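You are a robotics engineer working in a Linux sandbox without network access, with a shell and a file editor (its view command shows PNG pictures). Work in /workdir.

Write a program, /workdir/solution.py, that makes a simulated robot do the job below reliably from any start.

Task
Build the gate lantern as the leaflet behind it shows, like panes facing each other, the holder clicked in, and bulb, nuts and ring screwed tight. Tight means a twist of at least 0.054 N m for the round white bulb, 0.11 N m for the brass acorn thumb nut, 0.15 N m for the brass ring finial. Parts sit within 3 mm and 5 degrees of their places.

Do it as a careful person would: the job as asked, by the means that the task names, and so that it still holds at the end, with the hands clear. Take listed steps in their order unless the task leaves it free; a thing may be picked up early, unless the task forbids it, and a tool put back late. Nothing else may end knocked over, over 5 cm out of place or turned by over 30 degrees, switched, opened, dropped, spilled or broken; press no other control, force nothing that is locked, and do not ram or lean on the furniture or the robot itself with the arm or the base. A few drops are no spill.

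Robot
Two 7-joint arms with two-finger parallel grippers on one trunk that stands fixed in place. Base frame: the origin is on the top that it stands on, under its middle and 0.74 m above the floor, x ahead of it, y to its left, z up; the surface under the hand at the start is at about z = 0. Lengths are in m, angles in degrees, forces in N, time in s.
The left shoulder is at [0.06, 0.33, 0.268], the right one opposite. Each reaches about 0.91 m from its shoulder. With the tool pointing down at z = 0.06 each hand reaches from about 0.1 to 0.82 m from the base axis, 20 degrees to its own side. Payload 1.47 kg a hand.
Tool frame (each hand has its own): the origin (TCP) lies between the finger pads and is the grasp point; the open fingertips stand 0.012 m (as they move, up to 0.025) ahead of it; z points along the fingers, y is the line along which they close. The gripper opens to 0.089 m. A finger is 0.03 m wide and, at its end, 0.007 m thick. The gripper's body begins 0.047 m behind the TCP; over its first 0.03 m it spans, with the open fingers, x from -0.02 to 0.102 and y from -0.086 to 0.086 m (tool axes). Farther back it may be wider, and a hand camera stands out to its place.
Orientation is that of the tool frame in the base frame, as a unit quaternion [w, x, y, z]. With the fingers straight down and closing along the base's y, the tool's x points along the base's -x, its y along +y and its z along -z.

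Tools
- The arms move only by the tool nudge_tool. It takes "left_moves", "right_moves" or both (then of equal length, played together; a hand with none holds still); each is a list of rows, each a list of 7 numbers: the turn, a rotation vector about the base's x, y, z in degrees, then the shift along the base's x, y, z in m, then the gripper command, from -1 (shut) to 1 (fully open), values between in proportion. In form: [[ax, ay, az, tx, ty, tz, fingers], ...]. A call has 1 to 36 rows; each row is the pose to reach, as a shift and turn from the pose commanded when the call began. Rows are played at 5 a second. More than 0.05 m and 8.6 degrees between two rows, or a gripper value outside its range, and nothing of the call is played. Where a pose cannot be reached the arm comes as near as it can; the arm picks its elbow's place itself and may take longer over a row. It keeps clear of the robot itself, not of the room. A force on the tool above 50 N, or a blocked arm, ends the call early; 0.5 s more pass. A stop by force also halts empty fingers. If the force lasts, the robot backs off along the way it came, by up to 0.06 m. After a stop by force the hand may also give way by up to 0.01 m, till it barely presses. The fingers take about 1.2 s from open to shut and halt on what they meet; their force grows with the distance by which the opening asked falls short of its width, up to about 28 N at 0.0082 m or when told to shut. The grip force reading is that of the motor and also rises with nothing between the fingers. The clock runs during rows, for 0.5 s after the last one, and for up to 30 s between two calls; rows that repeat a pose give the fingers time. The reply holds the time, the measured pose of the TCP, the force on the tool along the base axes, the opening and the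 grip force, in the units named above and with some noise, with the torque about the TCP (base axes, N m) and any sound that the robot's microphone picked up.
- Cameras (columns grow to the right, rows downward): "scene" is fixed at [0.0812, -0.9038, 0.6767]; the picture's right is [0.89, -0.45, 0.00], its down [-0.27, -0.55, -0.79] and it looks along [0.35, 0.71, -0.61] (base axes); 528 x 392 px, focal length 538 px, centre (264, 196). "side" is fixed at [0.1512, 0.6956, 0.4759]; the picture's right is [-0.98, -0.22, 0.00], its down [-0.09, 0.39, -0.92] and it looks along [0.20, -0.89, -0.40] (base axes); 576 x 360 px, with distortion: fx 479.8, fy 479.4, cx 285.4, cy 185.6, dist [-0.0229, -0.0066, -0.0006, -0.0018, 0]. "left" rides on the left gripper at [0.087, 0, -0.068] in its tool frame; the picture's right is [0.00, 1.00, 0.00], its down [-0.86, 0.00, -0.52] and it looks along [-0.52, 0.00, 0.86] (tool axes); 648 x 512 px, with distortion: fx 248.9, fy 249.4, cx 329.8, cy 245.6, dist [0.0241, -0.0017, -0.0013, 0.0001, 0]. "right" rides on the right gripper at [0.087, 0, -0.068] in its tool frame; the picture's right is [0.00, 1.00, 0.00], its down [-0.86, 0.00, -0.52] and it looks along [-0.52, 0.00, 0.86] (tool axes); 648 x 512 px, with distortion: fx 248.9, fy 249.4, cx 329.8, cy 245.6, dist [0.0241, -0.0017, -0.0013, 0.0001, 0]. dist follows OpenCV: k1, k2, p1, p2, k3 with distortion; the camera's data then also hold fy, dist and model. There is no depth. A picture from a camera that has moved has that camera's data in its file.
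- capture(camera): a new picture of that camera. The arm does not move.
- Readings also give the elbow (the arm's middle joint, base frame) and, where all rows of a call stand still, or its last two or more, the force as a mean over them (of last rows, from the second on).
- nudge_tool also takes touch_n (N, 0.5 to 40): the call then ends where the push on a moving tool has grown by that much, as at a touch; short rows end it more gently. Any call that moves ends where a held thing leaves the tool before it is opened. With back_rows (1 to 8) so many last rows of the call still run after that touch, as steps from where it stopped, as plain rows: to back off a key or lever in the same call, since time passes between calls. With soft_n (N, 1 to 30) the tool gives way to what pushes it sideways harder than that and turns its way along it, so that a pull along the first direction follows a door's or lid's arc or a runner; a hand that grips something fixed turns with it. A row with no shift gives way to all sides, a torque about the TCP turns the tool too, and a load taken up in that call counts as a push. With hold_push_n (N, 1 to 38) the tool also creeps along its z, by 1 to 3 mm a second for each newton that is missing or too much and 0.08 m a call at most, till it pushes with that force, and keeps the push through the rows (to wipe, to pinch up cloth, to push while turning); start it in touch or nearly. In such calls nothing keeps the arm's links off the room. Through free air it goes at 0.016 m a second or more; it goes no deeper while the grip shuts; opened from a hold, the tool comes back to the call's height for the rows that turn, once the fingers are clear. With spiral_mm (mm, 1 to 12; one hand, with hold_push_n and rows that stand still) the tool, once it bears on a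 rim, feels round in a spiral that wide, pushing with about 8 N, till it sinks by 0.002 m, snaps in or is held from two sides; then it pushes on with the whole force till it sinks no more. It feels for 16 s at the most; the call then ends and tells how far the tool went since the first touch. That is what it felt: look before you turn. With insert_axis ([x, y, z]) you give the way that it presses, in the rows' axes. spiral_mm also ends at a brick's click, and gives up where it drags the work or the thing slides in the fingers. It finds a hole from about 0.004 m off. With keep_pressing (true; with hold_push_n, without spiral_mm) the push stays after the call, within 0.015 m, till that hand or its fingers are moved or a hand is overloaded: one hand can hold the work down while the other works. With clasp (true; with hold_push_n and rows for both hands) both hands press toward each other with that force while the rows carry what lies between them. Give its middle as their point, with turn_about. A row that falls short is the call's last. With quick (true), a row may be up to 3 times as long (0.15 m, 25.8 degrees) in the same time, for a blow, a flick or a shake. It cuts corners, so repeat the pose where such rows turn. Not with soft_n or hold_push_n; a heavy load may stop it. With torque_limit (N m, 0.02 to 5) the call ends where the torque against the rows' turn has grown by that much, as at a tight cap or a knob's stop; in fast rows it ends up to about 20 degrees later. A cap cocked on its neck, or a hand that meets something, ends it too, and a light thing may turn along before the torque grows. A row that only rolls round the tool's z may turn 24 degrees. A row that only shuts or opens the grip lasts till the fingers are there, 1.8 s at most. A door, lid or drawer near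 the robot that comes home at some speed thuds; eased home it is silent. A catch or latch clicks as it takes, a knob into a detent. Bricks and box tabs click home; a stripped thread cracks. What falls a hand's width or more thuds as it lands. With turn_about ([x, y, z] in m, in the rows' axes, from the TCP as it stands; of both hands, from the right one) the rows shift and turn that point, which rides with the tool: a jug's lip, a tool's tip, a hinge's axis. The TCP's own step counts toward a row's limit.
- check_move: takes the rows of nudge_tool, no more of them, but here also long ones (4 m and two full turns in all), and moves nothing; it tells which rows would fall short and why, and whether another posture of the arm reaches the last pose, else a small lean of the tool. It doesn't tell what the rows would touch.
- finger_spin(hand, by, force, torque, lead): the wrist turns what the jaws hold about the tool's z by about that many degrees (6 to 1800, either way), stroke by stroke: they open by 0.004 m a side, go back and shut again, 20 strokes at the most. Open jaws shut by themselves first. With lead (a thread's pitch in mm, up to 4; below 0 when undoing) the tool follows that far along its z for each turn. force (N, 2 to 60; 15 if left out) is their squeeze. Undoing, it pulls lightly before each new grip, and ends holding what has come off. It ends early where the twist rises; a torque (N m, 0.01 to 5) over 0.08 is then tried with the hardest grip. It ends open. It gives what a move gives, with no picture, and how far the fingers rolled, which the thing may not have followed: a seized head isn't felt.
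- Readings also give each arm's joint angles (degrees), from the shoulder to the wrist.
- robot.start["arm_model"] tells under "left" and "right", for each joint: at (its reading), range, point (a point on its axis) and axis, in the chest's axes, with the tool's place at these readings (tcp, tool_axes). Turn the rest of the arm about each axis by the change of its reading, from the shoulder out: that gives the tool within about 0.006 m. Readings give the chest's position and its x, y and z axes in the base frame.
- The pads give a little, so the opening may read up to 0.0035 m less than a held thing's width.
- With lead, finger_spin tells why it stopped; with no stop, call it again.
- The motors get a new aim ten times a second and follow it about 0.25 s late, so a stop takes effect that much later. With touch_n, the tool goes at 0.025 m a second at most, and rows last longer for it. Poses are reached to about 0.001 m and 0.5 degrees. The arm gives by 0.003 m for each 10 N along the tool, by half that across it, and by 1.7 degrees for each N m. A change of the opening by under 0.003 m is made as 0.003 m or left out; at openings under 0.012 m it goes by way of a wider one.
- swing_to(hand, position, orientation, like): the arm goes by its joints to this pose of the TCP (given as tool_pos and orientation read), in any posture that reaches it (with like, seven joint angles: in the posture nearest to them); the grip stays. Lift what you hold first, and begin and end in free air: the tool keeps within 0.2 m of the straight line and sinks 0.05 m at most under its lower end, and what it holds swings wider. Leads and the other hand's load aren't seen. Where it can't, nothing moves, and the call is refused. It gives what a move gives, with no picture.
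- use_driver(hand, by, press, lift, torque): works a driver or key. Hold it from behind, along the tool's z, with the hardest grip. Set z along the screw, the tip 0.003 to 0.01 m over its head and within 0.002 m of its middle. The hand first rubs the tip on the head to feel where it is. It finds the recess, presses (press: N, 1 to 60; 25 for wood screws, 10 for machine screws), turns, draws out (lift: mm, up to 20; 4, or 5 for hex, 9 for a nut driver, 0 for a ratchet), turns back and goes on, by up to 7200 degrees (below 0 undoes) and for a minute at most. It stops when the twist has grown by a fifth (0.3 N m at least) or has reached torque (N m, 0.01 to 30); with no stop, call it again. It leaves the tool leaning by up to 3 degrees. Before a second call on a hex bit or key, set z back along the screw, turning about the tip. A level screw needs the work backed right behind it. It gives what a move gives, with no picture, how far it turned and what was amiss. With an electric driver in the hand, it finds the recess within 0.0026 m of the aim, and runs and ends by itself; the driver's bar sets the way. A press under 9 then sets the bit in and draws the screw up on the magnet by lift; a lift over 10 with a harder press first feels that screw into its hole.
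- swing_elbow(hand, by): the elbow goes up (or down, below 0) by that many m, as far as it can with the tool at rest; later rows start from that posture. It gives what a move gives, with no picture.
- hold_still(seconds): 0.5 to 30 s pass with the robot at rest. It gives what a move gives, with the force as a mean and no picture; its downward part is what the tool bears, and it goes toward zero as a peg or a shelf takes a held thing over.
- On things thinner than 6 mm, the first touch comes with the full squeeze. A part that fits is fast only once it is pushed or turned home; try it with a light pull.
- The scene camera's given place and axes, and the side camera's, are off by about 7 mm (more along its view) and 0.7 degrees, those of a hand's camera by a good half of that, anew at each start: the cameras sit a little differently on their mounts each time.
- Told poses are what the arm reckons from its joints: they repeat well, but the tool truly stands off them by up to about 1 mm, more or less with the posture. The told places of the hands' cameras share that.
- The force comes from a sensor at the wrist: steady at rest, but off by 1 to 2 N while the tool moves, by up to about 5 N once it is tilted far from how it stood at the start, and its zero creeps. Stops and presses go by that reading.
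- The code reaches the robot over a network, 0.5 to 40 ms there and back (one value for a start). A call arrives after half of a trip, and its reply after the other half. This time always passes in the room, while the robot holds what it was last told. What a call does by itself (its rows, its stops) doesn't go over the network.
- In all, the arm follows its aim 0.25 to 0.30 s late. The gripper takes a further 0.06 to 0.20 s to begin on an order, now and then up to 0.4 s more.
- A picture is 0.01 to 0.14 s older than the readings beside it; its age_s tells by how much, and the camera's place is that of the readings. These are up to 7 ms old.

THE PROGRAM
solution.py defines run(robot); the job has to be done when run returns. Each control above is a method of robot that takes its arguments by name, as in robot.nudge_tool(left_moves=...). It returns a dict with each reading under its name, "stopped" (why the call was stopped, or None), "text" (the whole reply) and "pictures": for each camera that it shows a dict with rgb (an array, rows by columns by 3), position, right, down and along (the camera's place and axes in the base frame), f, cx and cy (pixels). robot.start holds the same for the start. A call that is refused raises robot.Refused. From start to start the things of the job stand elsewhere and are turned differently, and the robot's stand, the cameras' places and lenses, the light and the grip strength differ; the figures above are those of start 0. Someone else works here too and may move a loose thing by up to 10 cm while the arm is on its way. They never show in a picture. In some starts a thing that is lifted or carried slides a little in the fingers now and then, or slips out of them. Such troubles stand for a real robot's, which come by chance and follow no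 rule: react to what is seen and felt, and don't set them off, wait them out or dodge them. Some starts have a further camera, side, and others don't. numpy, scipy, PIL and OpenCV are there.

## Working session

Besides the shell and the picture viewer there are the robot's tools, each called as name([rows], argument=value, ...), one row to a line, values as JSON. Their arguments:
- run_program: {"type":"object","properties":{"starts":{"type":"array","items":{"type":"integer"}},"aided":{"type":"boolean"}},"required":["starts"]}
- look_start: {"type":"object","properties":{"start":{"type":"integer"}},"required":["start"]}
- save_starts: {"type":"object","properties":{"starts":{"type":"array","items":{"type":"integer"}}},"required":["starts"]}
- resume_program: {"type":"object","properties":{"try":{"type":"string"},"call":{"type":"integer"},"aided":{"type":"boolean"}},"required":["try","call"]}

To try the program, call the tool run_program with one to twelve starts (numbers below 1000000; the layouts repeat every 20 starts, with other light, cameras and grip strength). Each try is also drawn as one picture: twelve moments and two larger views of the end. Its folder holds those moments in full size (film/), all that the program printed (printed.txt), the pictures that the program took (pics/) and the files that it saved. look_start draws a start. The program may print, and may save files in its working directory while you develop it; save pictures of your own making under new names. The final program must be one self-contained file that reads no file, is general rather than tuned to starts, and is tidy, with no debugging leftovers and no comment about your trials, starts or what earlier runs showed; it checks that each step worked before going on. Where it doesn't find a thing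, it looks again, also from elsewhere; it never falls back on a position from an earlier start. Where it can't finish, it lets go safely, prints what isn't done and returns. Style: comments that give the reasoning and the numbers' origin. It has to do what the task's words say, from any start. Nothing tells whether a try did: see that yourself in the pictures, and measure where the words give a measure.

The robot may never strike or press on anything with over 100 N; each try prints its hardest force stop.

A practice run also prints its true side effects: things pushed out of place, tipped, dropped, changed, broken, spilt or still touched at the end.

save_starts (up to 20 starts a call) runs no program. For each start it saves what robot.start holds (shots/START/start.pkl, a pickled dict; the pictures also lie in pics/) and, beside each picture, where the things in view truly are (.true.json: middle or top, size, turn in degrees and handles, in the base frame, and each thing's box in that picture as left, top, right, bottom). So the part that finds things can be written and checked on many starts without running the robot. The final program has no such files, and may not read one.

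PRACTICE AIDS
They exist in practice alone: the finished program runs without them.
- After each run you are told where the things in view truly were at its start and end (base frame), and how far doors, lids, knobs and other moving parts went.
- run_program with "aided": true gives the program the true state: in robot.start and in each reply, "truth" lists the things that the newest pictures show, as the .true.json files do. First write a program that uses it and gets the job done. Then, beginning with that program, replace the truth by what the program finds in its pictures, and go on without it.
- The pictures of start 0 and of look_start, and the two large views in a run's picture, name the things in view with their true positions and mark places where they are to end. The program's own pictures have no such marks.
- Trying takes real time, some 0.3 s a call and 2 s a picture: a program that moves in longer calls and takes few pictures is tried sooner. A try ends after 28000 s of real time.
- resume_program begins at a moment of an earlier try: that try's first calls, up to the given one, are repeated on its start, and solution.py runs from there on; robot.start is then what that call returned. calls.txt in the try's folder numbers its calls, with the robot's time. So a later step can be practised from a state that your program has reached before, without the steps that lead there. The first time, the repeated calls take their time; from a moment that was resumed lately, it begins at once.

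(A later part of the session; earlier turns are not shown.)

```bash
cd /workdir; cat src/10_geometry.py src/20_gripper.py src/30_vision.py
```

```text
import copy
import itertools
from contextlib import contextmanager
from functools import cached_property, lru_cache

import cv2
import numpy as np
from scipy import ndimage
from scipy.optimize import least_squares
from scipy.spatial import cKDTree
from scipy.spatial.transform import Rotation

MM = 0.001
X, Y, Z = np.eye(3)


# ---------------------------------------------------------------- poses

def turn(axis, degrees):
    return Rotation.from_rotvec(np.asarray(axis, float) * degrees, degrees=True).as_matrix()


def pose(p=(0, 0, 0), R=np.eye(3)):
    T = np.eye(4)
    T[:3, :3], T[:3, 3] = R, p
    return T


def inv(T):
    return pose(-T[:3, :3].T @ T[:3, 3], T[:3, :3].T)


def apply(T, points):
    return np.asarray(points, float) @ T[:3, :3].T + T[:3, 3]


def shifted(T, d):
    return pose(T[:3, 3] + d, T[:3, :3])


def raised(T, height):
    return shifted(T, Z * height)


def backed(T, distance):
    """A tool's pose drawn back along its own z."""
    return shifted(T, -T[:3, 2] * distance)


def unit(v):
    v = np.asarray(v, float)
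    return v / np.maximum(np.linalg.norm(v, axis=-1, keepdims=True), 1e-12)


def rotvec(R):
    return Rotation.from_matrix(R).as_rotvec(degrees=True)


def apart(A, B):
    """The angle between two poses."""
    return float(np.linalg.norm(rotvec(A[:3, :3] @ B[:3, :3].T)))


def wrap(angle, period=360):
    return (angle + period / 2) % period - period / 2


def heading(v):
    return float(np.degrees(np.arctan2(v[1], v[0])))


def angle_between(a, b):
    return float(np.degrees(np.arccos(np.clip(unit(a) @ unit(b), -1, 1))))


def swing(a, b):
    """The smallest rotation that takes direction a to direction b."""
    return turn(unit(np.cross(a, b)), angle_between(a, b))


# ---------------------------------------------------------------- shapes

class Mesh:
    """Edges (two ends and the two faces' normals) and triangles of a solid."""

    def __init__(self, ends, normals, tris, tri_normals):
        self.ends, self.normals, self.tris, self.tri_normals = ends, normals, tris, tri_normals
        # Faces that meet at over 23 degrees show a line even where both are in view.
        self.crease = (normals[:, 0] * normals[:, 1]).sum(1) < np.cos(np.radians(23))

    def __add__(self, other):
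        return Mesh(*(np.concatenate(pair) for pair in zip(self.arrays(), other.arrays())))

    def arrays(self):
        return self.ends, self.normals, self.tris, self.tri_normals

    def at(self, T):
        R = T[:3, :3]
        return Mesh(apply(T, self.ends), self.normals @ R.T, apply(T, self.tris), self.tri_normals @ R.T)

    def skin(self, spacing=2.5 * MM):
        """Points all over the faces, one in each cube of that size."""
        clouds = []
        for tri in self.tris:
            n = int(np.linalg.norm(tri - tri[[1, 2, 0]], axis=1).max() / spacing) + 1
            u, v = np.triu_indices(n + 1)
            clouds.append(np.c_[u, v - u, n - v] / n @ tri)
        points = np.concatenate([self.tris.reshape(-1, 3)] + clouds)
        return points[np.unique((points / spacing).round(), axis=0, return_index=True)[1]]


def loft(rings):
    """A skin over closed rings of points (mm), anticlockwise, listed from below round the outside."""
    p = np.asarray(rings, float) * MM
    q = np.roll(p, -1, axis=1)
    normal = unit(np.cross(q[1:] - p[:-1], p[1:] - q[:-1]))
    for band in normal:
        if np.all(np.abs(band[:, 2]) > 0.9999):     # a flat cap, also over a grooved outline
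            band[:] = Z * np.sign(band[:, 2].sum())
    ends = np.concatenate([np.stack([p[1:-1], q[1:-1]], 2), np.stack([q[:-1], q[1:]], 2)]).reshape(-1, 2, 3)
    sides = np.concatenate([np.stack([normal[:-1], normal[1:]], 2),
                            np.stack([normal, np.roll(normal, -1, axis=1)], 2)]).reshape(-1, 2, 3)
    tris = np.concatenate([np.stack([p[:-1], q[:-1], q[1:]], 2), np.stack([p[:-1], q[1:], p[1:]], 2)]).reshape(-1, 3, 3)
    real = np.linalg.norm(ends[:, 0] - ends[:, 1], axis=1) > 1e-7
    solid = np.linalg.norm(np.cross(tris[:, 1] - tris[:, 0], tris[:, 2] - tris[:, 0]), axis=1) > 1e-12
    return Mesh(ends[real], sides[real], tris[solid], np.tile(normal.reshape(-1, 3), (2, 1))[solid])


def lathe(profile, sides=32):
    """A solid from its (radius, height) outline in mm; with few sides the radius is that of the flats."""
    a = (np.arange(sides) + 0.5) * 2 * np.pi / sides
    k = 1 / np.cos(np.pi / sides) if sides <= 8 else 1 / np.cos(np.pi / sides) ** 0.5
    return loft([np.c_[k * r * np.cos(a), k * r * np.sin(a), np.full(sides, z)] for r, z in profile])


def prism(outline, z0, z1):
    o = np.asarray(outline, float)
    mid = o * 0 + o.mean(0)
    return loft([np.c_[xy, np.full(len(o), z)] for xy, z in ((mid, z0), (o, z0), (o, z1), (mid, z1))])


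def box(x0, x1, y0, y1, z0, z1):
    return prism([(x0, y0), (x1, y0), (x1, y1), (x0, y1)], z0, z1)


def bore(radius, z):
    """The mouth of a hole in a level face."""
    return lathe([(radius + 0.01, z), (radius, z), (radius, z - 0.01)], 20)


def fourfold(mesh):
    copies = [mesh.at(pose(R=turn(Z, a))) for a in (0, 90, 180, 270)]
    return sum(copies[1:], copies[0])


# ---------------------------------------------------------------- the gripper's shape

WIDEST = 88.8 * MM
CAMERA_SEAT = pose([0.087, 0, -0.068], np.array([[0, 1, 0], [-0.8549, 0, -0.5188], [-0.5188, 0, 0.8549]]).T)


def fingertip(opening):
    """How far the fingertips stand ahead of the TCP: 12 mm when open, up to 25 mm on their 55 mm links."""
    return -0.030 + np.sqrt(0.055 ** 2 - (0.0355 - (WIDEST - opening) / 2) ** 2)


def gripper_boxes(opening):
    """Boxes (mm, tool frame) round pads, finger backs, knuckles, body and camera, measured on side views."""
    y, t = opening / MM / 2, fingertip(opening) / MM
    finger = [(-15, 15, y, y + 7, t - 42, t), (-9, 9, y, y + 13, t - 42, t - 9),
              (-16, 16, y + 1, y + 28, t - 56, t - 42), (-16, 16, y + 1, y + 49, t - 95, t - 56)]
    mirrored = [(x0, x1, -y1, -y0, z0, z1) for x0, x1, y0, y1, z0, z1 in finger]
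    return finger + mirrored + [(-22, 22, -53, 53, -80, -47), (-38, 38, -53, 53, -190, -80),
                                (-56, -33, -14, 14, -120, -83), (70, 108, -12, 12, -102, -58)]


def gripper_mesh(opening):
    boxes = [box(*b) for b in gripper_boxes(opening)]
    return sum(boxes[1:], boxes[0])


@lru_cache(maxsize=32)
def gripper_points(opening):
    """Points on the gripper's boxes, about 5 mm apart."""
    clouds = []
    for b in gripper_boxes(opening):
        axes = [np.linspace(lo, hi, int((hi - lo) / 5) + 2) for lo, hi in zip(b[::2], b[1::2])]
        grid = np.stack(np.meshgrid(*axes, indexing='ij'), -1)
        skin = np.ones(grid.shape[:3], bool)
        skin[1:-1, 1:-1, 1:-1] = False
        clouds.append(grid[skin])
    return np.concatenate(clouds) * MM


def down(facing):
    """The tool pointing straight down, its camera on the side that this heading names."""
    return turn(Z, facing) @ np.diag([1.0, -1.0, -1.0])


def lean_and_facing(R):
    """A tool's orientation as down(facing) followed by a lean (rotation vector)."""
    lean = swing(-Z, R[:, 2])
    return rotvec(lean), heading(lean.T @ R[:, 0])


# ---------------------------------------------------------------- pictures

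def ramp(value, start, end):
    return np.clip((value - start) / (end - start), 0, 1)


def sample(image, uv):
    """Values of an image at pixel positions of any shape; zero outside."""
    flat = np.asarray(uv, np.float32).reshape(-1, 2)
    padded = np.resize(flat, (len(flat) // 1024 + 1, 1024, 2))      # OpenCV takes no long single row
    values = cv2.remap(image, padded, None, cv2.INTER_LINEAR).reshape(-1, *image.shape[2:])
    return values[:len(flat)].reshape(*np.shape(uv)[:-1], *image.shape[2:])


class View:
    """A hand camera's picture, with the camera's pose: the told one times the error of its mount."""

    def __init__(self, picture, mount, opening):
        axes = np.array([picture['right'], picture['down'], picture['along']], float).T
        self.told = pose(picture['position'], Rotation.from_matrix(axes).as_matrix())
        self.tool = self.told @ inv(CAMERA_SEAT)
        self.focal = np.array([picture['f'], picture.get('fy', picture['f'])], float)
        self.centre = np.array([picture['cx'], picture['cy']], float) - 0.5     # told from the first pixel's corner
        self.dist = np.asarray(picture.get('dist', np.zeros(5)), float)
        self.smooth = cv2.GaussianBlur(np.asarray(picture['rgb'], np.float32), (0, 0), 0.6)
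        self.opening, self.wood = opening, None
        self.remount(mount)

    def remount(self, mount):
        self.T = self.told @ mount
        self.free = self.beside_gripper(margin=9 if np.array_equal(mount, np.eye(4)) else 2)

    @property
    def eye(self):
        return self.T[:3, 3]

    def beside_gripper(self, margin):
        """The pixels that the own fingers and the gripper's body (the lowest sixth) leave free."""
        covered = np.zeros(self.smooth.shape[:2], np.uint8)
        for b in gripper_boxes(self.opening)[:8]:
            corners = np.array(list(itertools.product(b[:2], b[2:4], b[4:]))) * MM
            cv2.fillConvexPoly(covered, cv2.convexHull(self.project(apply(self.tool, corners)).round().astype(int)), 1)
        covered[len(covered) * 5 // 6:] = 1
        return cv2.dilate(covered, np.ones((2 * margin + 1,) * 2)) == 0

    def project(self, points):
        """Pixel columns and rows; points behind the camera or far aside land outside the picture."""
        c = apply(inv(self.T), points)
        depth = np.maximum(c[..., 2], 1e-6)
        x, y = np.clip(c[..., 0] / depth, -2, 2), np.clip(c[..., 1] / depth, -2, 2)
        k1, k2, p1, p2, k3 = self.dist
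        r2 = x * x + y * y
        k = 1 + r2 * (k1 + r2 * (k2 + r2 * k3))
        bent = np.stack([x * k + 2 * p1 * x * y + p2 * (r2 + 2 * x * x),
                         y * k + p1 * (r2 + 2 * y * y) + 2 * p2 * x * y], -1)
        return bent * self.focal + self.centre

    def inside(self, uv):
        return np.all((uv > 3) & (uv < np.array(self.free.shape[::-1]) - 4), axis=-1)

    def sees(self, points):
        uv = self.project(points)
        return self.inside(uv) & (sample(self.free.view(np.uint8), uv) > 0)

    def hidden(self, points, mesh, slack=0.7 * MM):
        """Which points lie behind a face of the mesh."""
        towards = ((self.eye - mesh.tris[:, 0]) * mesh.tri_normals).sum(1) > 0
        tris = (mesh.tris[towards] - self.eye).astype(np.float32)
        ray = (points - self.eye).astype(np.float32)
        if not len(tris) or not len(ray):
            return np.zeros(len(ray), bool)
        # The ray's weights on the three corners: all positive inside, summing to over 1 behind.
        duals = np.cross(tris[:, [1, 2, 0]], tris[:, [2, 0, 1]])
        volume = (duals[:, 0] * tris[:, 0]).sum(1)
        duals = (duals / np.where(np.abs(volume) < 1e-14, 1e-14, volume)[:, None, None]).transpose(1, 2, 0).copy()
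        limit = 1 + slack / np.linalg.norm(ray, axis=1, keepdims=True)
        behind = np.zeros(len(ray), bool)
        for k in range(0, len(ray), 64):
            a, b, c = (ray[k:k + 64] @ duals[i] for i in range(3))
            behind[k:k + 64] = ((a > 0) & (b > 0) & (c > 0) & (a + b + c > limit[k:k + 64])).any(1)
        return behind

    def outline(self, mesh, blockers=(), held=False, spacing=2.5):
        """Points on the mesh's visible lines, some pixels apart, the lines' directions and, on its rim, the way out.
        A held thing may lie in front of the fingers, so there these count as one more blocker."""
        a, b = mesh.ends[:, 0], mesh.ends[:, 1]
        facing = np.einsum('ijk,ik->ij', mesh.normals, self.eye - (a + b) / 2) > 0
        drawn = np.flatnonzero((facing[:, 0] != facing[:, 1]) | (facing[:, 0] & mesh.crease))
        length = np.minimum(np.linalg.norm(self.project(a[drawn]) - self.project(b[drawn]), axis=1), 600) / spacing
        ends = np.cumsum(length)
        marks = np.arange(0.5, ends[-1], 1.0) if len(ends) else np.zeros(0)
        k = np.searchsorted(ends, marks)
        edge, t = drawn[k], 1 - (ends[k] - marks) / length[k]
        points = a[edge] + t[:, None] * (b - a)[edge]
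        keep = self.inside(self.project(points)) if held else self.sees(points)
        for solid in (mesh, *blockers, *([gripper_mesh(self.opening).at(self.tool)] if held else [])):
            keep[keep] = ~self.hidden(points[keep], solid)
        edge = edge[keep]
        return points[keep], unit(b - a)[edge], mesh.normals[edge].sum(1) * (facing[edge, :1] != facing[edge, 1:])

    def across(self, points, directions):
        """Pixels of the points, their lines' normals in the picture, and the pixels gained per metre of shift."""
        uv = self.project(points)
        normal = unit(self.project(points + 1e-4 * directions) - uv)[:, ::-1] * [1, -1]
        return uv, normal, np.stack([(self.project(points + 1e-4 * e) - uv) / 1e-4 for e in (X, Y, Z)], 1)

    def edges_near(self, uv, normal, reach):
        """For each point the offset (pixels along its normal) and strength of the best colour step within reach."""
        s = np.arange(-reach - 1.5, reach + 1.51, 0.5)
        line = uv[:, None] + s[None, :, None] * normal[:, None]
        tangent = (normal[:, ::-1] * [1, -1])[:, None]
        profile = sum(cv2.remap(self.smooth, (line + k * tangent).astype(np.float32), None, cv2.INTER_CUBIC,
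                                borderMode=cv2.BORDER_REPLICATE) for k in (-1, 0, 1)) / 3
        step = np.linalg.norm(profile[:, 2:] - profile[:, :-2], axis=2)
        before, here, after = step[:, :-2], step[:, 1:-1], step[:, 2:]
        s = s[2:-2]
        merit = np.where((here >= before) & (here > after), np.sqrt(here) * np.exp(-0.7 * (s / reach) ** 2), 0)
        i = (np.arange(len(uv)), merit.argmax(1))
        bend = np.minimum(before[i] - 2 * here[i] + after[i], -1e-6)
        offset = s[i[1]] + np.clip(0.25 * (before[i] - after[i]) / bend, -0.25, 0.25)
        return offset, np.where(merit[i] > 0, here[i], 0)

    @cached_property
    def grain(self):
        """The way that lines run at each pixel, as the cosine and sine of twice their normal's angle; short
        where the contrast is low. Clutter averages out to nothing in it."""
        gx, gy = (cv2.Sobel(self.smooth, cv2.CV_32F, *d) / 8 for d in ((1, 0), (0, 1)))
        xx, yy, xy = (cv2.GaussianBlur(product.sum(2), (0, 0), 0.8) for product in (gx * gx, gy * gy, gx * gy))
        return np.dstack([xx - yy, 2 * xy]) / (xx + yy + 7.0 ** 2)[..., None]

    def agreement(self, uv, normal):
        twice = np.stack([normal[:, 0] ** 2 - normal[:, 1] ** 2, 2 * normal[:, 0] * normal[:, 1]], 1)
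        return (sample(self.grain, uv) * twice).sum(-1)

    def colour(self, name):
        """How well each pixel fits a material. The tints are logarithms of ratios to the board's wood, which
        takes out the light and the camera's cast; the limits lie between the materials' measured clusters."""
        red, light, blue = np.moveaxis(np.log(self.smooth / self.wood + 0.03), 2, 0)
        red, blue = red - light, blue - light
        grey = ramp(blue, 0.05, 0.13) * ramp(red + blue, -0.05, 0.02)
        return {'grey': lambda: grey * ramp(light, -0.4, -0.1),
                'white': lambda: grey * ramp(light, -0.1, 0.25),
                'black': lambda: np.maximum(grey * ramp(light, 0, -0.3), ramp(light, -0.8, -1.2) * ramp(red, 0.1, 0)),
                'copper': lambda: ramp(red, 0.12, 0.25) * ramp(blue + 1.3 * red, -0.05, 0.1),
                'brown': lambda: ramp(red, 0.03, 0.09) * ramp(red, 0.3, 0.2) * ramp(blue, -0.3, -0.2),
                'amber': lambda: ramp(blue, -0.1, -0.3) * ramp(blue + 1.3 * red, 0.05, -0.1) * ramp(red, 0, 0.1),
                'brass': lambda: ramp(blue, -0.06, -0.25) * ramp(blue + 1.3 * red, 0, -0.15) * ramp(red, -0.2, -0.1),
                'wood': lambda: ramp(np.hypot(red, blue), 0.12, 0.06),
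                'vivid': lambda: ramp(np.maximum(np.abs(red), blue), 0.4, 0.55)}[name]().astype(np.float32)


# ---------------------------------------------------------------- fitting a shape to pictures

def moved(T, step, pivot):
    """T after a step (mm and degrees, along the pivot's axes) about the pivot."""
    return pivot @ pose(step[:3] * MM, turn(step[3:], 1)) @ inv(pivot) @ T


def fit(mesh, T, views, pivot, spread, blockers=(), held_in=None, reaches=(4, 3, 2, 1.5, 1.5)):
    """The pose near T at which the mesh's lines lie on the pictures' edges.
    spread tells how far off T may be, in mm and degrees along the pivot's axes. Blur makes things look some
    0.4 pixels larger or smaller all round; that is a seventh unknown, or it would be taken for nearness."""
    total, prior = np.zeros(7), np.r_[spread, 0.4] ** -2.0
    for reach in reaches:
        A, b = np.diag(prior), -prior * total
        for view in views:
            points, directions, outward = view.outline(mesh.at(T), blockers, view is held_in)
            if len(points) < 5:
                continue
            uv, normal, rate = view.across(points, directions)
            rate = np.einsum('nij,nj->ni', rate, normal)
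            grows = np.sign((rate * outward).sum(1))
            offset, strength = view.edges_near(uv + total[6] * grows[:, None] * normal, normal, reach)
            rate = rate @ pivot[:3, :3]
            J = np.c_[rate * MM, np.radians(np.cross(apply(inv(pivot), points), rate)), grows]
            # Faint and far-off edges count for little. Points on lines that run alike share their errors, so
            # that any number of them tell no more than ten would: a short edge holds its own against a long one.
            trust = ramp(strength, 3, 28) ** 2
            degree = np.degrees(np.arctan2(*normal.T)).round().astype(int) % 180
            alike = ndimage.convolve1d(np.bincount(degree, trust, 180), np.ones(29), mode='wrap')[degree]
            weight = trust / (1 + (2.5 * offset / reach) ** 2) ** 2 / (1 + alike / 10) / 0.35 ** 2
            A += J.T @ (J * weight[:, None])
            b += J.T @ (weight * offset)
        step = np.linalg.solve(A, b)
        T, total = moved(T, step[:6], pivot), total + step
    return T


def likeness(mesh, T, views, shifts=np.zeros((1, 3)), blockers=(), held_in=None):
    """How well the mesh's lines run along the pictures' own, from 0 (clutter) to 1, for each shift of T."""
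    total, count = np.zeros(len(shifts)), 0
    for view in views:
        points, directions, _ = view.outline(mesh.at(T), blockers, view is held_in)
        if len(points):
            uv, normal, rate = view.across(points, directions)
            total += view.agreement(uv + np.einsum('si,nij->snj', shifts, rate), normal).sum(1)
            count += len(points)
    return total / max(count, 25)


def patch(half, step):
    """Level shifts on a square grid."""
    s = np.arange(-half, half + step / 2, step)
    return np.array([(x, y, 0) for x in s for y in s]) * MM
```

```bash
cd /workdir; cat src/35_parts.py src/40_finding.py src/45_grips.py
```

```text
# ---------------------------------------------------------------- the kit
# Sizes in mm, from outlines fitted to close pictures. A part's origin is the middle of its foot, z its way up.

BOARD = 12 * MM         # the parts lie on a board this thick, on the top that the robot stands on
ROD = 46                # the four rods stand this far from the middle along both axes
DECK = 18               # the base's upper face
ROD_TOP = 128


def circle(radius, z, n=12):
    a = np.arange(n) * 2 * np.pi / n
    return np.c_[radius * np.cos(a), radius * np.sin(a), np.full(n, z)]


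def square(half, z):
    return np.array([turn(Z, a) @ (half, s * half, z) for a in (0, 90, 180, 270) for s in (-1, -0.5, 0, 0.5)])


def octagon(half, z):
    """The roof's outline: the sides that run along its spigot are the longer ones."""
    return np.array([turn(Z, a) @ (half, s * 0.477 * half, z) for a in (0, 90, 180, 270) for s in (-1, 1)])


def arc(r, z, radius, degrees):
    return [(r + radius * np.cos(a), z + radius * np.sin(a)) for a in np.radians(degrees)]


class Kind:
    """A sort of thing. spots are points on or in it that show its colour; period is the turn about z after which
    it looks the same (0 if round); rests are the ways it can lie: (tilt about its y, height of its support over the
    board); falls are further tilts that it takes only after a fall."""

    def __init__(self, name, mesh, colour, spots, period=0, rests=((0, 0),), falls=()):
        self.name, self.mesh, self.colour, self.period = name, mesh, colour, period
        self.rests, self.falls = rests, tuple((tilt, 0) for tilt in falls)
        self.spots = np.concatenate(spots) * MM
        self.skin = mesh.skin()
        self.height = self.skin[:, 2].max()
        self.middle = Z * self.height / 2
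        self.bulk = self.skin.mean(0)       # near the centre of mass
        self.radius = np.linalg.norm(self.skin[:, :2], axis=1).max()

    def joined(self, other, T):
        both = copy.copy(self)
        both.mesh, both.skin = self.mesh + other.mesh.at(T), np.concatenate([self.skin, apply(T, other.skin)])
        return both

    def yaws_to_try(self, upright):
        """Turns round a first guess, in steps that move the farthest corner by about 2 mm."""
        if upright and not self.period:
            return (0,)
        step = np.degrees(2 * MM / (self.radius if upright else max(self.radius, self.height / 2)))
        if upright and self in (POST, ROOF):        # their patches of colour tell nothing of their turn
            return np.arange(-45, 45, step)
        return step * (np.arange(-5, 5) if self.radius < 15 * MM else np.arange(-3, 4))

    def resting(self, tilt, support, yaw=0.0, xy=(0, 0)):
        R = turn(Z, yaw) @ turn(Y, tilt)
        return pose([*(xy - (R @ self.middle)[:2]), BOARD + support * MM - (self.skin @ R[2]).min()], R)


def post_outline():
    side = np.array([(9, -9), (9, -2.1), (5.6, -2.1), (5.6, 2.1), (9, 2.1)])
    return np.concatenate([side @ turn(Z, a)[:2, :2].T for a in (0, 90, 180, 270)])


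CORNER = pose([ROD * MM, ROD * MM, 0])
LOOP = pose([0, 0, 27.3 * MM], turn(Y, 90))       # the finial's loop stands in its y-z plane

BASE = Kind('base', lathe([(0, 0), (65.5, 0), (65.5, 9), (59.5, 9), (59.5, DECK), (0, DECK)], 4)
            + fourfold(lathe([(2.4, DECK), (2.4, ROD_TOP - 1), (1.7, ROD_TOP), (0, ROD_TOP)], 16).at(CORNER))
            + lathe([(4.3, DECK), (4.3, 31), (3.5, 32), (0, 32)], 16),
            'black', [square(57, 18), square(28, 18), square(14, 18)], 90)
HOLDER = Kind('lamp holder', lathe([(0, 14), (6, 14), (6, 0), (13, 0), (13, 44.5), (7.2, 44.5), (7.2, 28), (0, 28)]),
              'white', [circle(10, 44), circle(9, 30, 6), circle(9, 15, 6), circle(9, 2, 6)], rests=((0, 0), (90, 0)))
REFLECTOR = Kind('reflector', lathe([(13.5, 30), (27.3, 0), (29.3, 0), (17, 30), (17, 40), (13.5, 40), (13.5, 30)]),
                 'grey', [circle(15.2, 40, 20)])
BULB = Kind('bulb', lathe([(0, 0), (3, 0), (6.5, 3), (6.5, 15), (8.5, 20.4), (12.9, 32.4)]
                          + arc(0, 53.5, 20.5, range(-30, 91, 15))),
            'white', [circle(16, 54), circle(8, 38, 6), circle(8, 68, 6)], rests=((0, 0), (73, 0)))
STAND = Kind('bulb stand', lathe([(7.5, 0), (17.8, 0), (17.8, 15), (7.5, 15), (7.5, 0)]), 'brown', [circle(13, 15)])
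POST = Kind('post', prism(post_outline(), 0, 95) + bore(2.8, 95),
            'black', [circle(7, z, 4) for z in (15, 40, 65, 90)], 90, falls=(90,))
PANE_SPOTS = [[(0, y, z) for y in range(-36, 37, 9) for z in (45, 70, 87)]]
AMBER = Kind('amber pane', box(-1.5, 1.5, -39.5, 39.5, 0, 88), 'amber', PANE_SPOTS, 180, falls=(90, 76))
OPAL = Kind('opal pane', AMBER.mesh, 'white', PANE_SPOTS, 180, falls=(90, 76))
PANES = AMBER, OPAL
FRAME = Kind('top frame', lathe([(34, 3), (34, 0), (59, 0), (59, 6), (34, 6), (34, 3)], 4)
             + fourfold(bore(3.55, 6).at(CORNER)),
             'black', [square(56, 6), square(37, 6)], 90, rests=((0, 16), (0, 0)))
NUT = Kind('nut', lathe([(0, 0), (8.4, 0), (8.4, 10.5), (7.9, 12.5), (6.7, 14.3), (4.8, 15.8), (2.5, 16.7), (0, 17)], 24),
           'brass', [circle(6, 3, 6), circle(6, 11, 6)], falls=(90,))
ROOF = Kind('roof', lathe([(28.3, 9), (28.3, 0), (31, 0), (33, 2.5), (33, 9)], 4)      # the spigot for the frame's opening
            + loft([octagon(0, 9), octagon(49.7, 9), octagon(49.7, 12.7), octagon(14.8, 36.3), octagon(0, 36.3)])
            + lathe([(12.9, 36.3), (12.9, 51.8), (0, 51.8)], 24) + lathe([(2.45, 51.8), (2.45, 67.8), (1.8, 68.8), (0, 68.8)], 16),
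            'copper', [circle(46, 13, 16), circle(28, 25), circle(9, 45, 6)], 90)
DISC = Kind('rain disc', lathe([(3, 5), (3, 0), (24, 0), (24, 7), (3, 10), (3, 5)]),
            'black', [circle(21, 7, 16), circle(11, 7, 8)], rests=((0, 10), (0, 0)))
RING = Kind('ring finial', lathe([(0, 8), (2.6, 8), (2.6, 1.5), (4.2, 0), (12.9, 0), (12.9, 11), (0, 16)], 24)
            + lathe(arc(14.1, 0, 3.25, np.arange(0, 383, 22.5)), 28).at(LOOP),
            'brass', [circle(10, 5, 8), apply(LOOP, circle(15, 0, 14) * MM) / MM], 180,
            rests=((0, 0), (105, 0), (105, -12), (130, -12), (150, -12)))


class Thing:
    def __init__(self, kind, T, merit=1.0):
        self.kind, self.T, self.merit = kind, T, merit

    @property
    def mesh(self):
        return self.kind.mesh.at(self.T)

    @property
    def skin(self):
        return apply(self.T, self.kind.skin)

    @property
    def middle(self):
        return apply(self.T, self.kind.middle)

    @property
    def upright(self):
        return angle_between(self.T[:3, 2], Z) < 12


# ---------------------------------------------------------------- finding things

LIKE = 0.33     # outlines that fit reach a likeness of 0.45 to 0.8, chance matches seldom 0.3
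WIDE_BORE = 7.1     # with its countersink the holder's bore for the bulb looks 7.3 mm in radius, that for the stub 6.6


def best_views(views, thing, n=5):
    """The nearest views that show most of the thing."""
    points = thing.skin[::25]
    showing = [view for view in views if view.sees(points).mean() > 0.6]
    return sorted(showing, key=lambda view: np.linalg.norm(view.eye - thing.middle))[:n]


def refine(thing, views, search=4, yaws=(0,), blockers=()):
    """Slide and turn the thing on its support to where it looks best, then fit its pose."""
    kind, shifts = thing.kind, patch(search, 1)
    turned = [moved(thing.T, np.array([0, 0, 0, 0, 0, yaw]), pose(thing.middle)) for yaw in yaws]
    scores = np.array([likeness(kind.mesh, T, views, shifts, blockers) for T in turned])
    i, j = np.unravel_index(scores.argmax(), scores.shape)
    T = shifted(turned[i], shifts[j])
    # What stands is level and at its support's height; a finial or pane that lies may lean on an edge, but
    # one view cannot tell its height.
    if thing.upright:
        spread = (4, 4, 0.05, 0.01, 0.01, 6 if kind.period else 0.01)
    elif kind in (RING, *PANES):
        spread = (4, 4, 3 if len(views) > 1 else 0.7, 10, 10, 10)
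    else:
        spread = (4, 4, 0.3, 0.3, 0.3, 10)
    reaches = (4, 3, 2, 1.5) if thing.upright else (5, 4, 3, 3, 2, 2, 1.5)
    T = fit(kind.mesh, T, views, pose(apply(T, kind.middle)), spread, blockers, reaches=reaches)
    return Thing(kind, T, likeness(kind.mesh, T, views, blockers=blockers)[0])


class Survey:
    """Views of the work top, and for each place and height the share of them in which it has a given colour."""
    CELL = 2 * MM

    def __init__(self, views, corner=(0.1, -0.65), size=(0.55, 1.15)):
        self.views, self.corner = views, np.array(corner)
        self.grid = np.stack(np.meshgrid(*(np.arange(0, s, self.CELL) for s in size), indexing='ij'), -1) + corner
        self.votes, self.colour, self.masks = {}, None, []

    def vote(self, colour, z):
        z = 3 * round(z / MM / 3)
        if (colour, z) not in self.votes:
            if colour != self.colour:
                self.colour = colour
                self.masks = [(np.dstack([view.colour(colour), view.free]) * 255 * view.free[..., None]).astype(np.uint8)
                              for view in self.views]
            coarse = np.dstack([self.grid[::4, ::4], np.full(self.grid[::4, ::4].shape[:2], z * MM)])
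            both = 0
            for view, mask in zip(self.views, self.masks):
                # Where the view shows each place, and its say there: near views count most.
                say = np.exp(-(np.linalg.norm(coarse - view.eye, axis=2) / 0.25) ** 2) / 255
                uv, say = (cv2.warpAffine(a.astype(np.float32), 4 * np.eye(2, 3), self.grid.shape[1::-1])
                           for a in (view.project(coarse), say))
                both = both + cv2.remap(mask, uv, None, cv2.INTER_LINEAR) * say[..., None]
            self.votes[colour, z] = both[..., 0] / (both[..., 1] + 0.03)
        return self.votes[colour, z]

    def footprint(self, things):
        taken = np.zeros(self.grid.shape[:2], np.uint8)
        for thing in things:
            cells = ((thing.skin[:, 1::-1] - self.corner[::-1]) / self.CELL).round().astype(np.int32)
            cv2.fillConvexPoly(taken, cv2.convexHull(cells), 1)
        return taken > 0

    def board(self):
        """The board's outline: the least rectangle round the wood's largest patch, with what stands on it."""
        wood = ndimage.binary_opening(self.vote('wood', BOARD) > 0.5, iterations=2)
        labels = ndimage.label(ndimage.binary_closing(wood, iterations=4))[0]
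        largest = labels == np.bincount(labels[labels > 0]).argmax()
        centre, size, yaw = cv2.minAreaRect((self.grid[largest] / MM).astype(np.float32))
        if abs(wrap(yaw, 180)) > 45:
            size, yaw = size[::-1], yaw + 90
        return pose([*np.array(centre) * MM, BOARD], turn(Z, wrap(yaw, 180))), np.array(size) * MM / 2

    def guesses(self, kind, rests, barred, n):
        """For each way of resting, the places and turns at which most of the kind's spots have its colour."""
        for tilt, support in rests:
            period = 360 if tilt else kind.period
            yaws = np.arange(0, period, min(np.degrees(6 * MM / kind.radius), 15)) if period else [0]
            best, which = np.zeros((2, *barred.shape), np.float32)
            for yaw in yaws:
                score = sum(np.roll(self.vote(kind.colour, spot[2]) * ~barred, -(spot[:2] / self.CELL).round().astype(int), (0, 1))
                            for spot in apply(kind.resting(tilt, support, yaw), kind.spots)) * ~barred / len(kind.spots)
                which[score > best], best = yaw, np.maximum(best, score)
            peaks = np.argwhere((best == ndimage.maximum_filter(best, 9)) & (best > max(0.15, 0.35 * best.max())))
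            for cell in sorted(map(tuple, peaks), key=lambda c: -best[c])[:n]:
                yield Thing(kind, kind.resting(tilt, support, which[cell], self.grid[cell]), best[cell])

    def find(self, kind, count=1, others=(), barred=False, rests=None):
        """The best matches by colour and outline, clear of the other things."""
        guesses = list(self.guesses(kind, rests or kind.rests, self.footprint(others) | barred, count + 7))
        rough = [likeness(kind.mesh, guess.T, best_views(self.views, guess, 3), patch(6, 1.5)).max() for guess in guesses]
        matches = []
        for i in np.argsort([-(0.2 + look) * guess.merit for look, guess in zip(rough, guesses)])[:count + 4]:
            guess, views = guesses[i], best_views(self.views, guesses[i])
            # Leaning on an edge, the finial's loop is not level.
            for spin in (-40, -20, 0, 20, 40) if kind is RING and not guess.upright else (0,):
                match = refine(Thing(kind, guess.T @ pose(R=turn(Z, spin))), views, 7, kind.yaws_to_try(guess.upright))
                match.merit *= ramp(guess.merit, -0.3, 0.6)
                matches.append(match)
        return matches


def pick_out(matches, count=1, least=LIKE):
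    """The best of the matches that are not one and the same thing."""
    found = []
    for match in sorted(matches, key=lambda match: -match.merit):
        if match.merit > least and all(np.linalg.norm((match.middle - other.middle)[:2]) > 15 * MM for other in found):
            found.append(match)
    return found[:count]


def mouth(view, T):
    """The radius (mm) of the dark bore in the top of a holder at about T: where the mean light on circles round its
    middle is half way up. Blur does not shift that. The middle is where dark inside and light outside differ most."""
    radii = np.arange(3, 11, 0.5)
    circles = np.array([circle(radius, 44, 24) for radius in radii]) * MM + patch(3, 0.25)[:, None, None]
    light = sample(view.smooth, view.project(apply(T, circles))).mean((2, 3))
    light = light[(light[:, -6:].mean(1) - light[:, :7].mean(1)).argmax()]
    return radii[-1] + 0.25 - 0.5 * ramp(light, light[:3].mean(), light[-2:].mean()).sum()


def wood_colour(views):
    """The commonest colour of the work area in front of the robot, which the board covers."""
    area = patch(120, 8) * [1, 2, 1] + [0.35, -0.05, BOARD]
    return np.median(np.concatenate([sample(view.smooth, view.project(area[view.sees(area)])) for view in views]), 0)


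def calibrate(views, base):
    """The camera mount's error, from views of the base with the wrist turned different ways: only the true
    mount puts the base in one and the same place, level and on the board, in all of them."""
    marks = np.array([(x, y, z) for x in (-ROD, ROD) for y in (-ROD, ROD) for z in (DECK, ROD_TOP)]) * MM
    seen = []
    for view in views:
        # The mount is off by up to 12 mm, most of all along the line of sight.
        shifts = patch(12, 1.5)
        starts = [shifted(base.T, unit(base.middle - view.eye) * depth * MM) for depth in range(-12, 13, 3)]
        scores = [likeness(BASE.mesh, T, [view], shifts) for T in starts]
        fits = [fit(BASE.mesh, shifted(starts[i], shifts[scores[i].argmax()]), [view], pose(base.middle), (3, 3, 3, 1, 1, 1))
                for i in np.argsort(-np.max(scores, 1))[:3]]
        T = max(fits, key=lambda T: likeness(BASE.mesh, T, [view])[0])
        seen.append(apply(inv(view.T) @ T, marks))

    def misfit(x):
        mount = moved(np.eye(4), x[:6], np.eye(4))
        places = apply(moved(base.T, np.array([x[6], x[7], 0, 0, 0, x[8]]), base.T), marks)
        errors = [apply(view.told @ mount, points) - places for view, points in zip(views, seen)]
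        return np.r_[np.ravel(errors) / MM, x[:3] / 5, x[3:6] / 0.5]      # mounts are off by some 4 mm and 0.4 degrees

    x = least_squares(misfit, np.zeros(9), loss='soft_l1').x
    return moved(np.eye(4), x[:6], np.eye(4)), np.abs(misfit(x)[:-6]).mean()


# ---------------------------------------------------------------- where to take hold

ROOMY = 6 * MM      # more clearance than this makes no grip better

# The fingertips' heights over the foot, the width held, the facings that come to the same, and the shift to the side.
# The deeper hold is the safer one; the frame and the disc allow it while they lie on their carriers.
ROUND, SQUARE, FACES = range(0, 360, 15), (0, 90, 180, 270), (90, 270)
HOLDS = {HOLDER: ((27,), 26, ROUND, 0), REFLECTOR: ((30,), 34, ROUND, 0), BULB: ((39, 45), 41, ROUND, 0),
         POST: ((72,), 18, SQUARE, 0), AMBER: ((68,), 3, FACES, 0), OPAL: ((68,), 3, FACES, 0),
         FRAME: ((-5, 1.2), 25, SQUARE, 46.5), NUT: ((2.5,), 17, ROUND, 0), ROOF: ((39,), 26, ROUND, 0),
         DISC: ((-4, 1.5), 48, ROUND, 0), RING: ((21,), 6.9, FACES, 0)}


class Grip:
    """A hold on a part: the tool's pose in the part's frame, the width between the pads, and how wide they come."""

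    def __init__(self, tool, width, play=10 * MM, merit=0.0, makeshift=False):
        self.tool, self.width, self.merit, self.makeshift = tool, width, merit, makeshift
        self.opening = min(max(width + play, 14 * MM), WIDEST)      # under 12 mm the fingers go by way of wider
        self.straight = self

    def reach(self, kind):
        """How far the fingertips go past the part's nearest point."""
        return fingertip(self.opening) - apply(inv(self.tool), kind.skin)[:, 2].min()


def clearance(tool, grip, points):
    """The least distance from the points to the room that the gripper sweeps as it comes along its z and shuts."""
    p = (apply(inv(tool), points) / MM).astype(np.float32)
    p[:, 1] = np.abs(p[:, 1])
    p = p[(p[:, 0] > -70) & (p[:, 0] < 120) & (p[:, 1] < 105) & (p[:, 2] < 38)]
    both = np.array([gripper_boxes(grip.opening), gripper_boxes(grip.width)], np.float32)
    least = 12.0
    for low, high in zip(both[..., ::2].min(0), both[..., 1::2].max(0)):
        near = p[p[:, 2] < high[2] + least]
        if high[1] > 0 and len(near):
            gap = np.maximum(np.maximum(low * [1, 1, 0] - [0, 0, 1e3] - near, near - high), 0)
            least = min(least, np.sqrt((gap * gap).sum(1).min()))
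    return least * MM


def fitting_grips(kind, leans=(0,)):
    """Holds with the tool along the part's axis, as it is to be put in. At the ends of the arm's reach the tool
    leans about the pads' line; their lower corners then stay as high as before, and come nearer to the part."""
    tips, width, facings, aside = HOLDS[kind]
    for tip, facing, side, play in itertools.product(tips, facings, {aside, -aside}, (12, 7)):
        for lean in leans:
            along = np.sign(lean) * min(abs(lean) / 3, 7)
            T = pose(down(facing)[:, 1] * side * MM + Z * tip * MM, down(facing) @ turn(Y, lean))
            T = raised(T @ pose(X * along * MM), (15 - abs(along)) * np.sin(np.radians(abs(lean))) * MM)
            merit = 0.3 * (play - 12) - 0.1 * abs(lean) - 0.4 * (tip - tips[0])
            grip = Grip(backed(T, fingertip(width * MM)), width * MM, play * MM, merit * MM)
            grip.straight = straight = straight if lean else grip
            yield grip


def passing_grips(thing):
    """Holds from above on a part that does not stand, for passing it to the other hand. The pads close across its
    axis and must meet it along a line, or it would swivel between them. Leaning the tool keeps a finger off what
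    lies close by; with the camera towards the foot, the other hand has most room."""
    kind = thing.kind
    rolls = (0,) if kind in (POST, *PANES) else (0, -12, 12, -24, 24)
    depths = (0.6, 4.5) if kind in PANES else (2.5, 4.5, 7)     # of the fingertips, past the part's axis
    for flip, lean, roll in itertools.product((0, 180), (0, -15, 15, -30, 30), rolls):
        R = turn(Z, roll) @ thing.T[:3, :3].T @ down(heading(thing.T[:3, 2]) + flip) @ turn(Y, lean)
        for height, depth in itertools.product(np.arange(-9 * MM, kind.height / 2, 3 * MM), depths):
            tip = pose(Z * height + R[:, 2] * depth * MM, R)
            x, y, ahead = apply(inv(tip), kind.skin).T / MM
            half = np.abs(y[(np.abs(x) < 16.5) & (ahead < 1.5)]).max(initial=0)
            met = kind.skin[(np.abs(x) < 14.5) & (ahead < -1) & (np.abs(y) > half - 0.5), 2]
            if len(met) and np.ptp(met) > 6 * MM:
                merit = 0.2 * min(np.ptp(met) / MM, 20) + 0.4 * depth - 0.04 * (abs(lean) + abs(roll)) + flip / 90
                for play in (12, 7, 4):
                    yield Grip(backed(tip, fingertip(2 * half * MM)), 2 * half * MM, play * MM, (merit - 12 / play) * MM)


def righting_grips(thing):
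    """A lying nut is too small for two hands. It is held with its foot at the pads' end that is away from the camera,
    so that the tool can lean over and set it down."""
    for roll, depth, play in itertools.product((0, -15, 15), (4.5, 6.5), (12, 7)):
        R = turn(Z, roll) @ thing.T[:3, :3].T @ down(heading(thing.T[:3, 2]))
        tool = backed(pose((15 * Z + depth * R[:, 2]) * MM, R), fingertip(17 * MM))
        yield Grip(tool, 17 * MM, play * MM, (0.3 * play + depth - 0.1 * abs(roll)) * MM)


def makeshift_grips(thing):
    """Holds from above that serve only to move a part to where it can be taken properly. The pads close round its
    bulk, best where it is narrowest, and reach 6 mm past its widest line if the ground allows."""
    skin, bulk = thing.skin, apply(thing.T, thing.kind.bulk)
    for facing, along in itertools.product(range(0, 360, 10), (0, -8, 8)):
        T = pose(bulk, down(facing)) @ pose(X * along * MM)
        x, y, z = apply(inv(T), skin).T
        y, z = y[np.abs(x) < 14 * MM], z[np.abs(x) < 14 * MM]
        if len(y) and np.ptp(y) < WIDEST - 6 * MM:
            widest = max(z[side > side.max() - 0.5 * MM].min() for side in (y, -y))
            depth = min(widest + 6 * MM, z.min() + 45 * MM, bulk[2] - skin[:, 2].min() - 1 * MM)
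            tool = inv(thing.T) @ T @ pose([0, (y.min() + y.max()) / 2, depth - fingertip(np.ptp(y))])
            for play in (12, 6):
                yield Grip(tool, np.ptp(y), play * MM, (0.3 * play - 0.2 * abs(along)) * MM - 0.5 * np.ptp(y), makeshift=True)


def taking_over(kind, first):
    """The holds with which a second hand can take a part from the first, and the room between the two hands,
    whichever of them comes or goes. With their pads crossed, each hand sets the part straight in one way."""
    for grip in fitting_grips(kind):
        if abs(grip.tool[:3, 1] @ first.tool[:3, 1]) < (0.6 if kind.period else 0.14):
            room = min(clearance(a.tool, a, apply(b.tool, gripper_points(b.width))) for a, b in ((grip, first), (first, grip)))
            if room > 3 * MM:
                yield grip, min(room, ROOMY)
```

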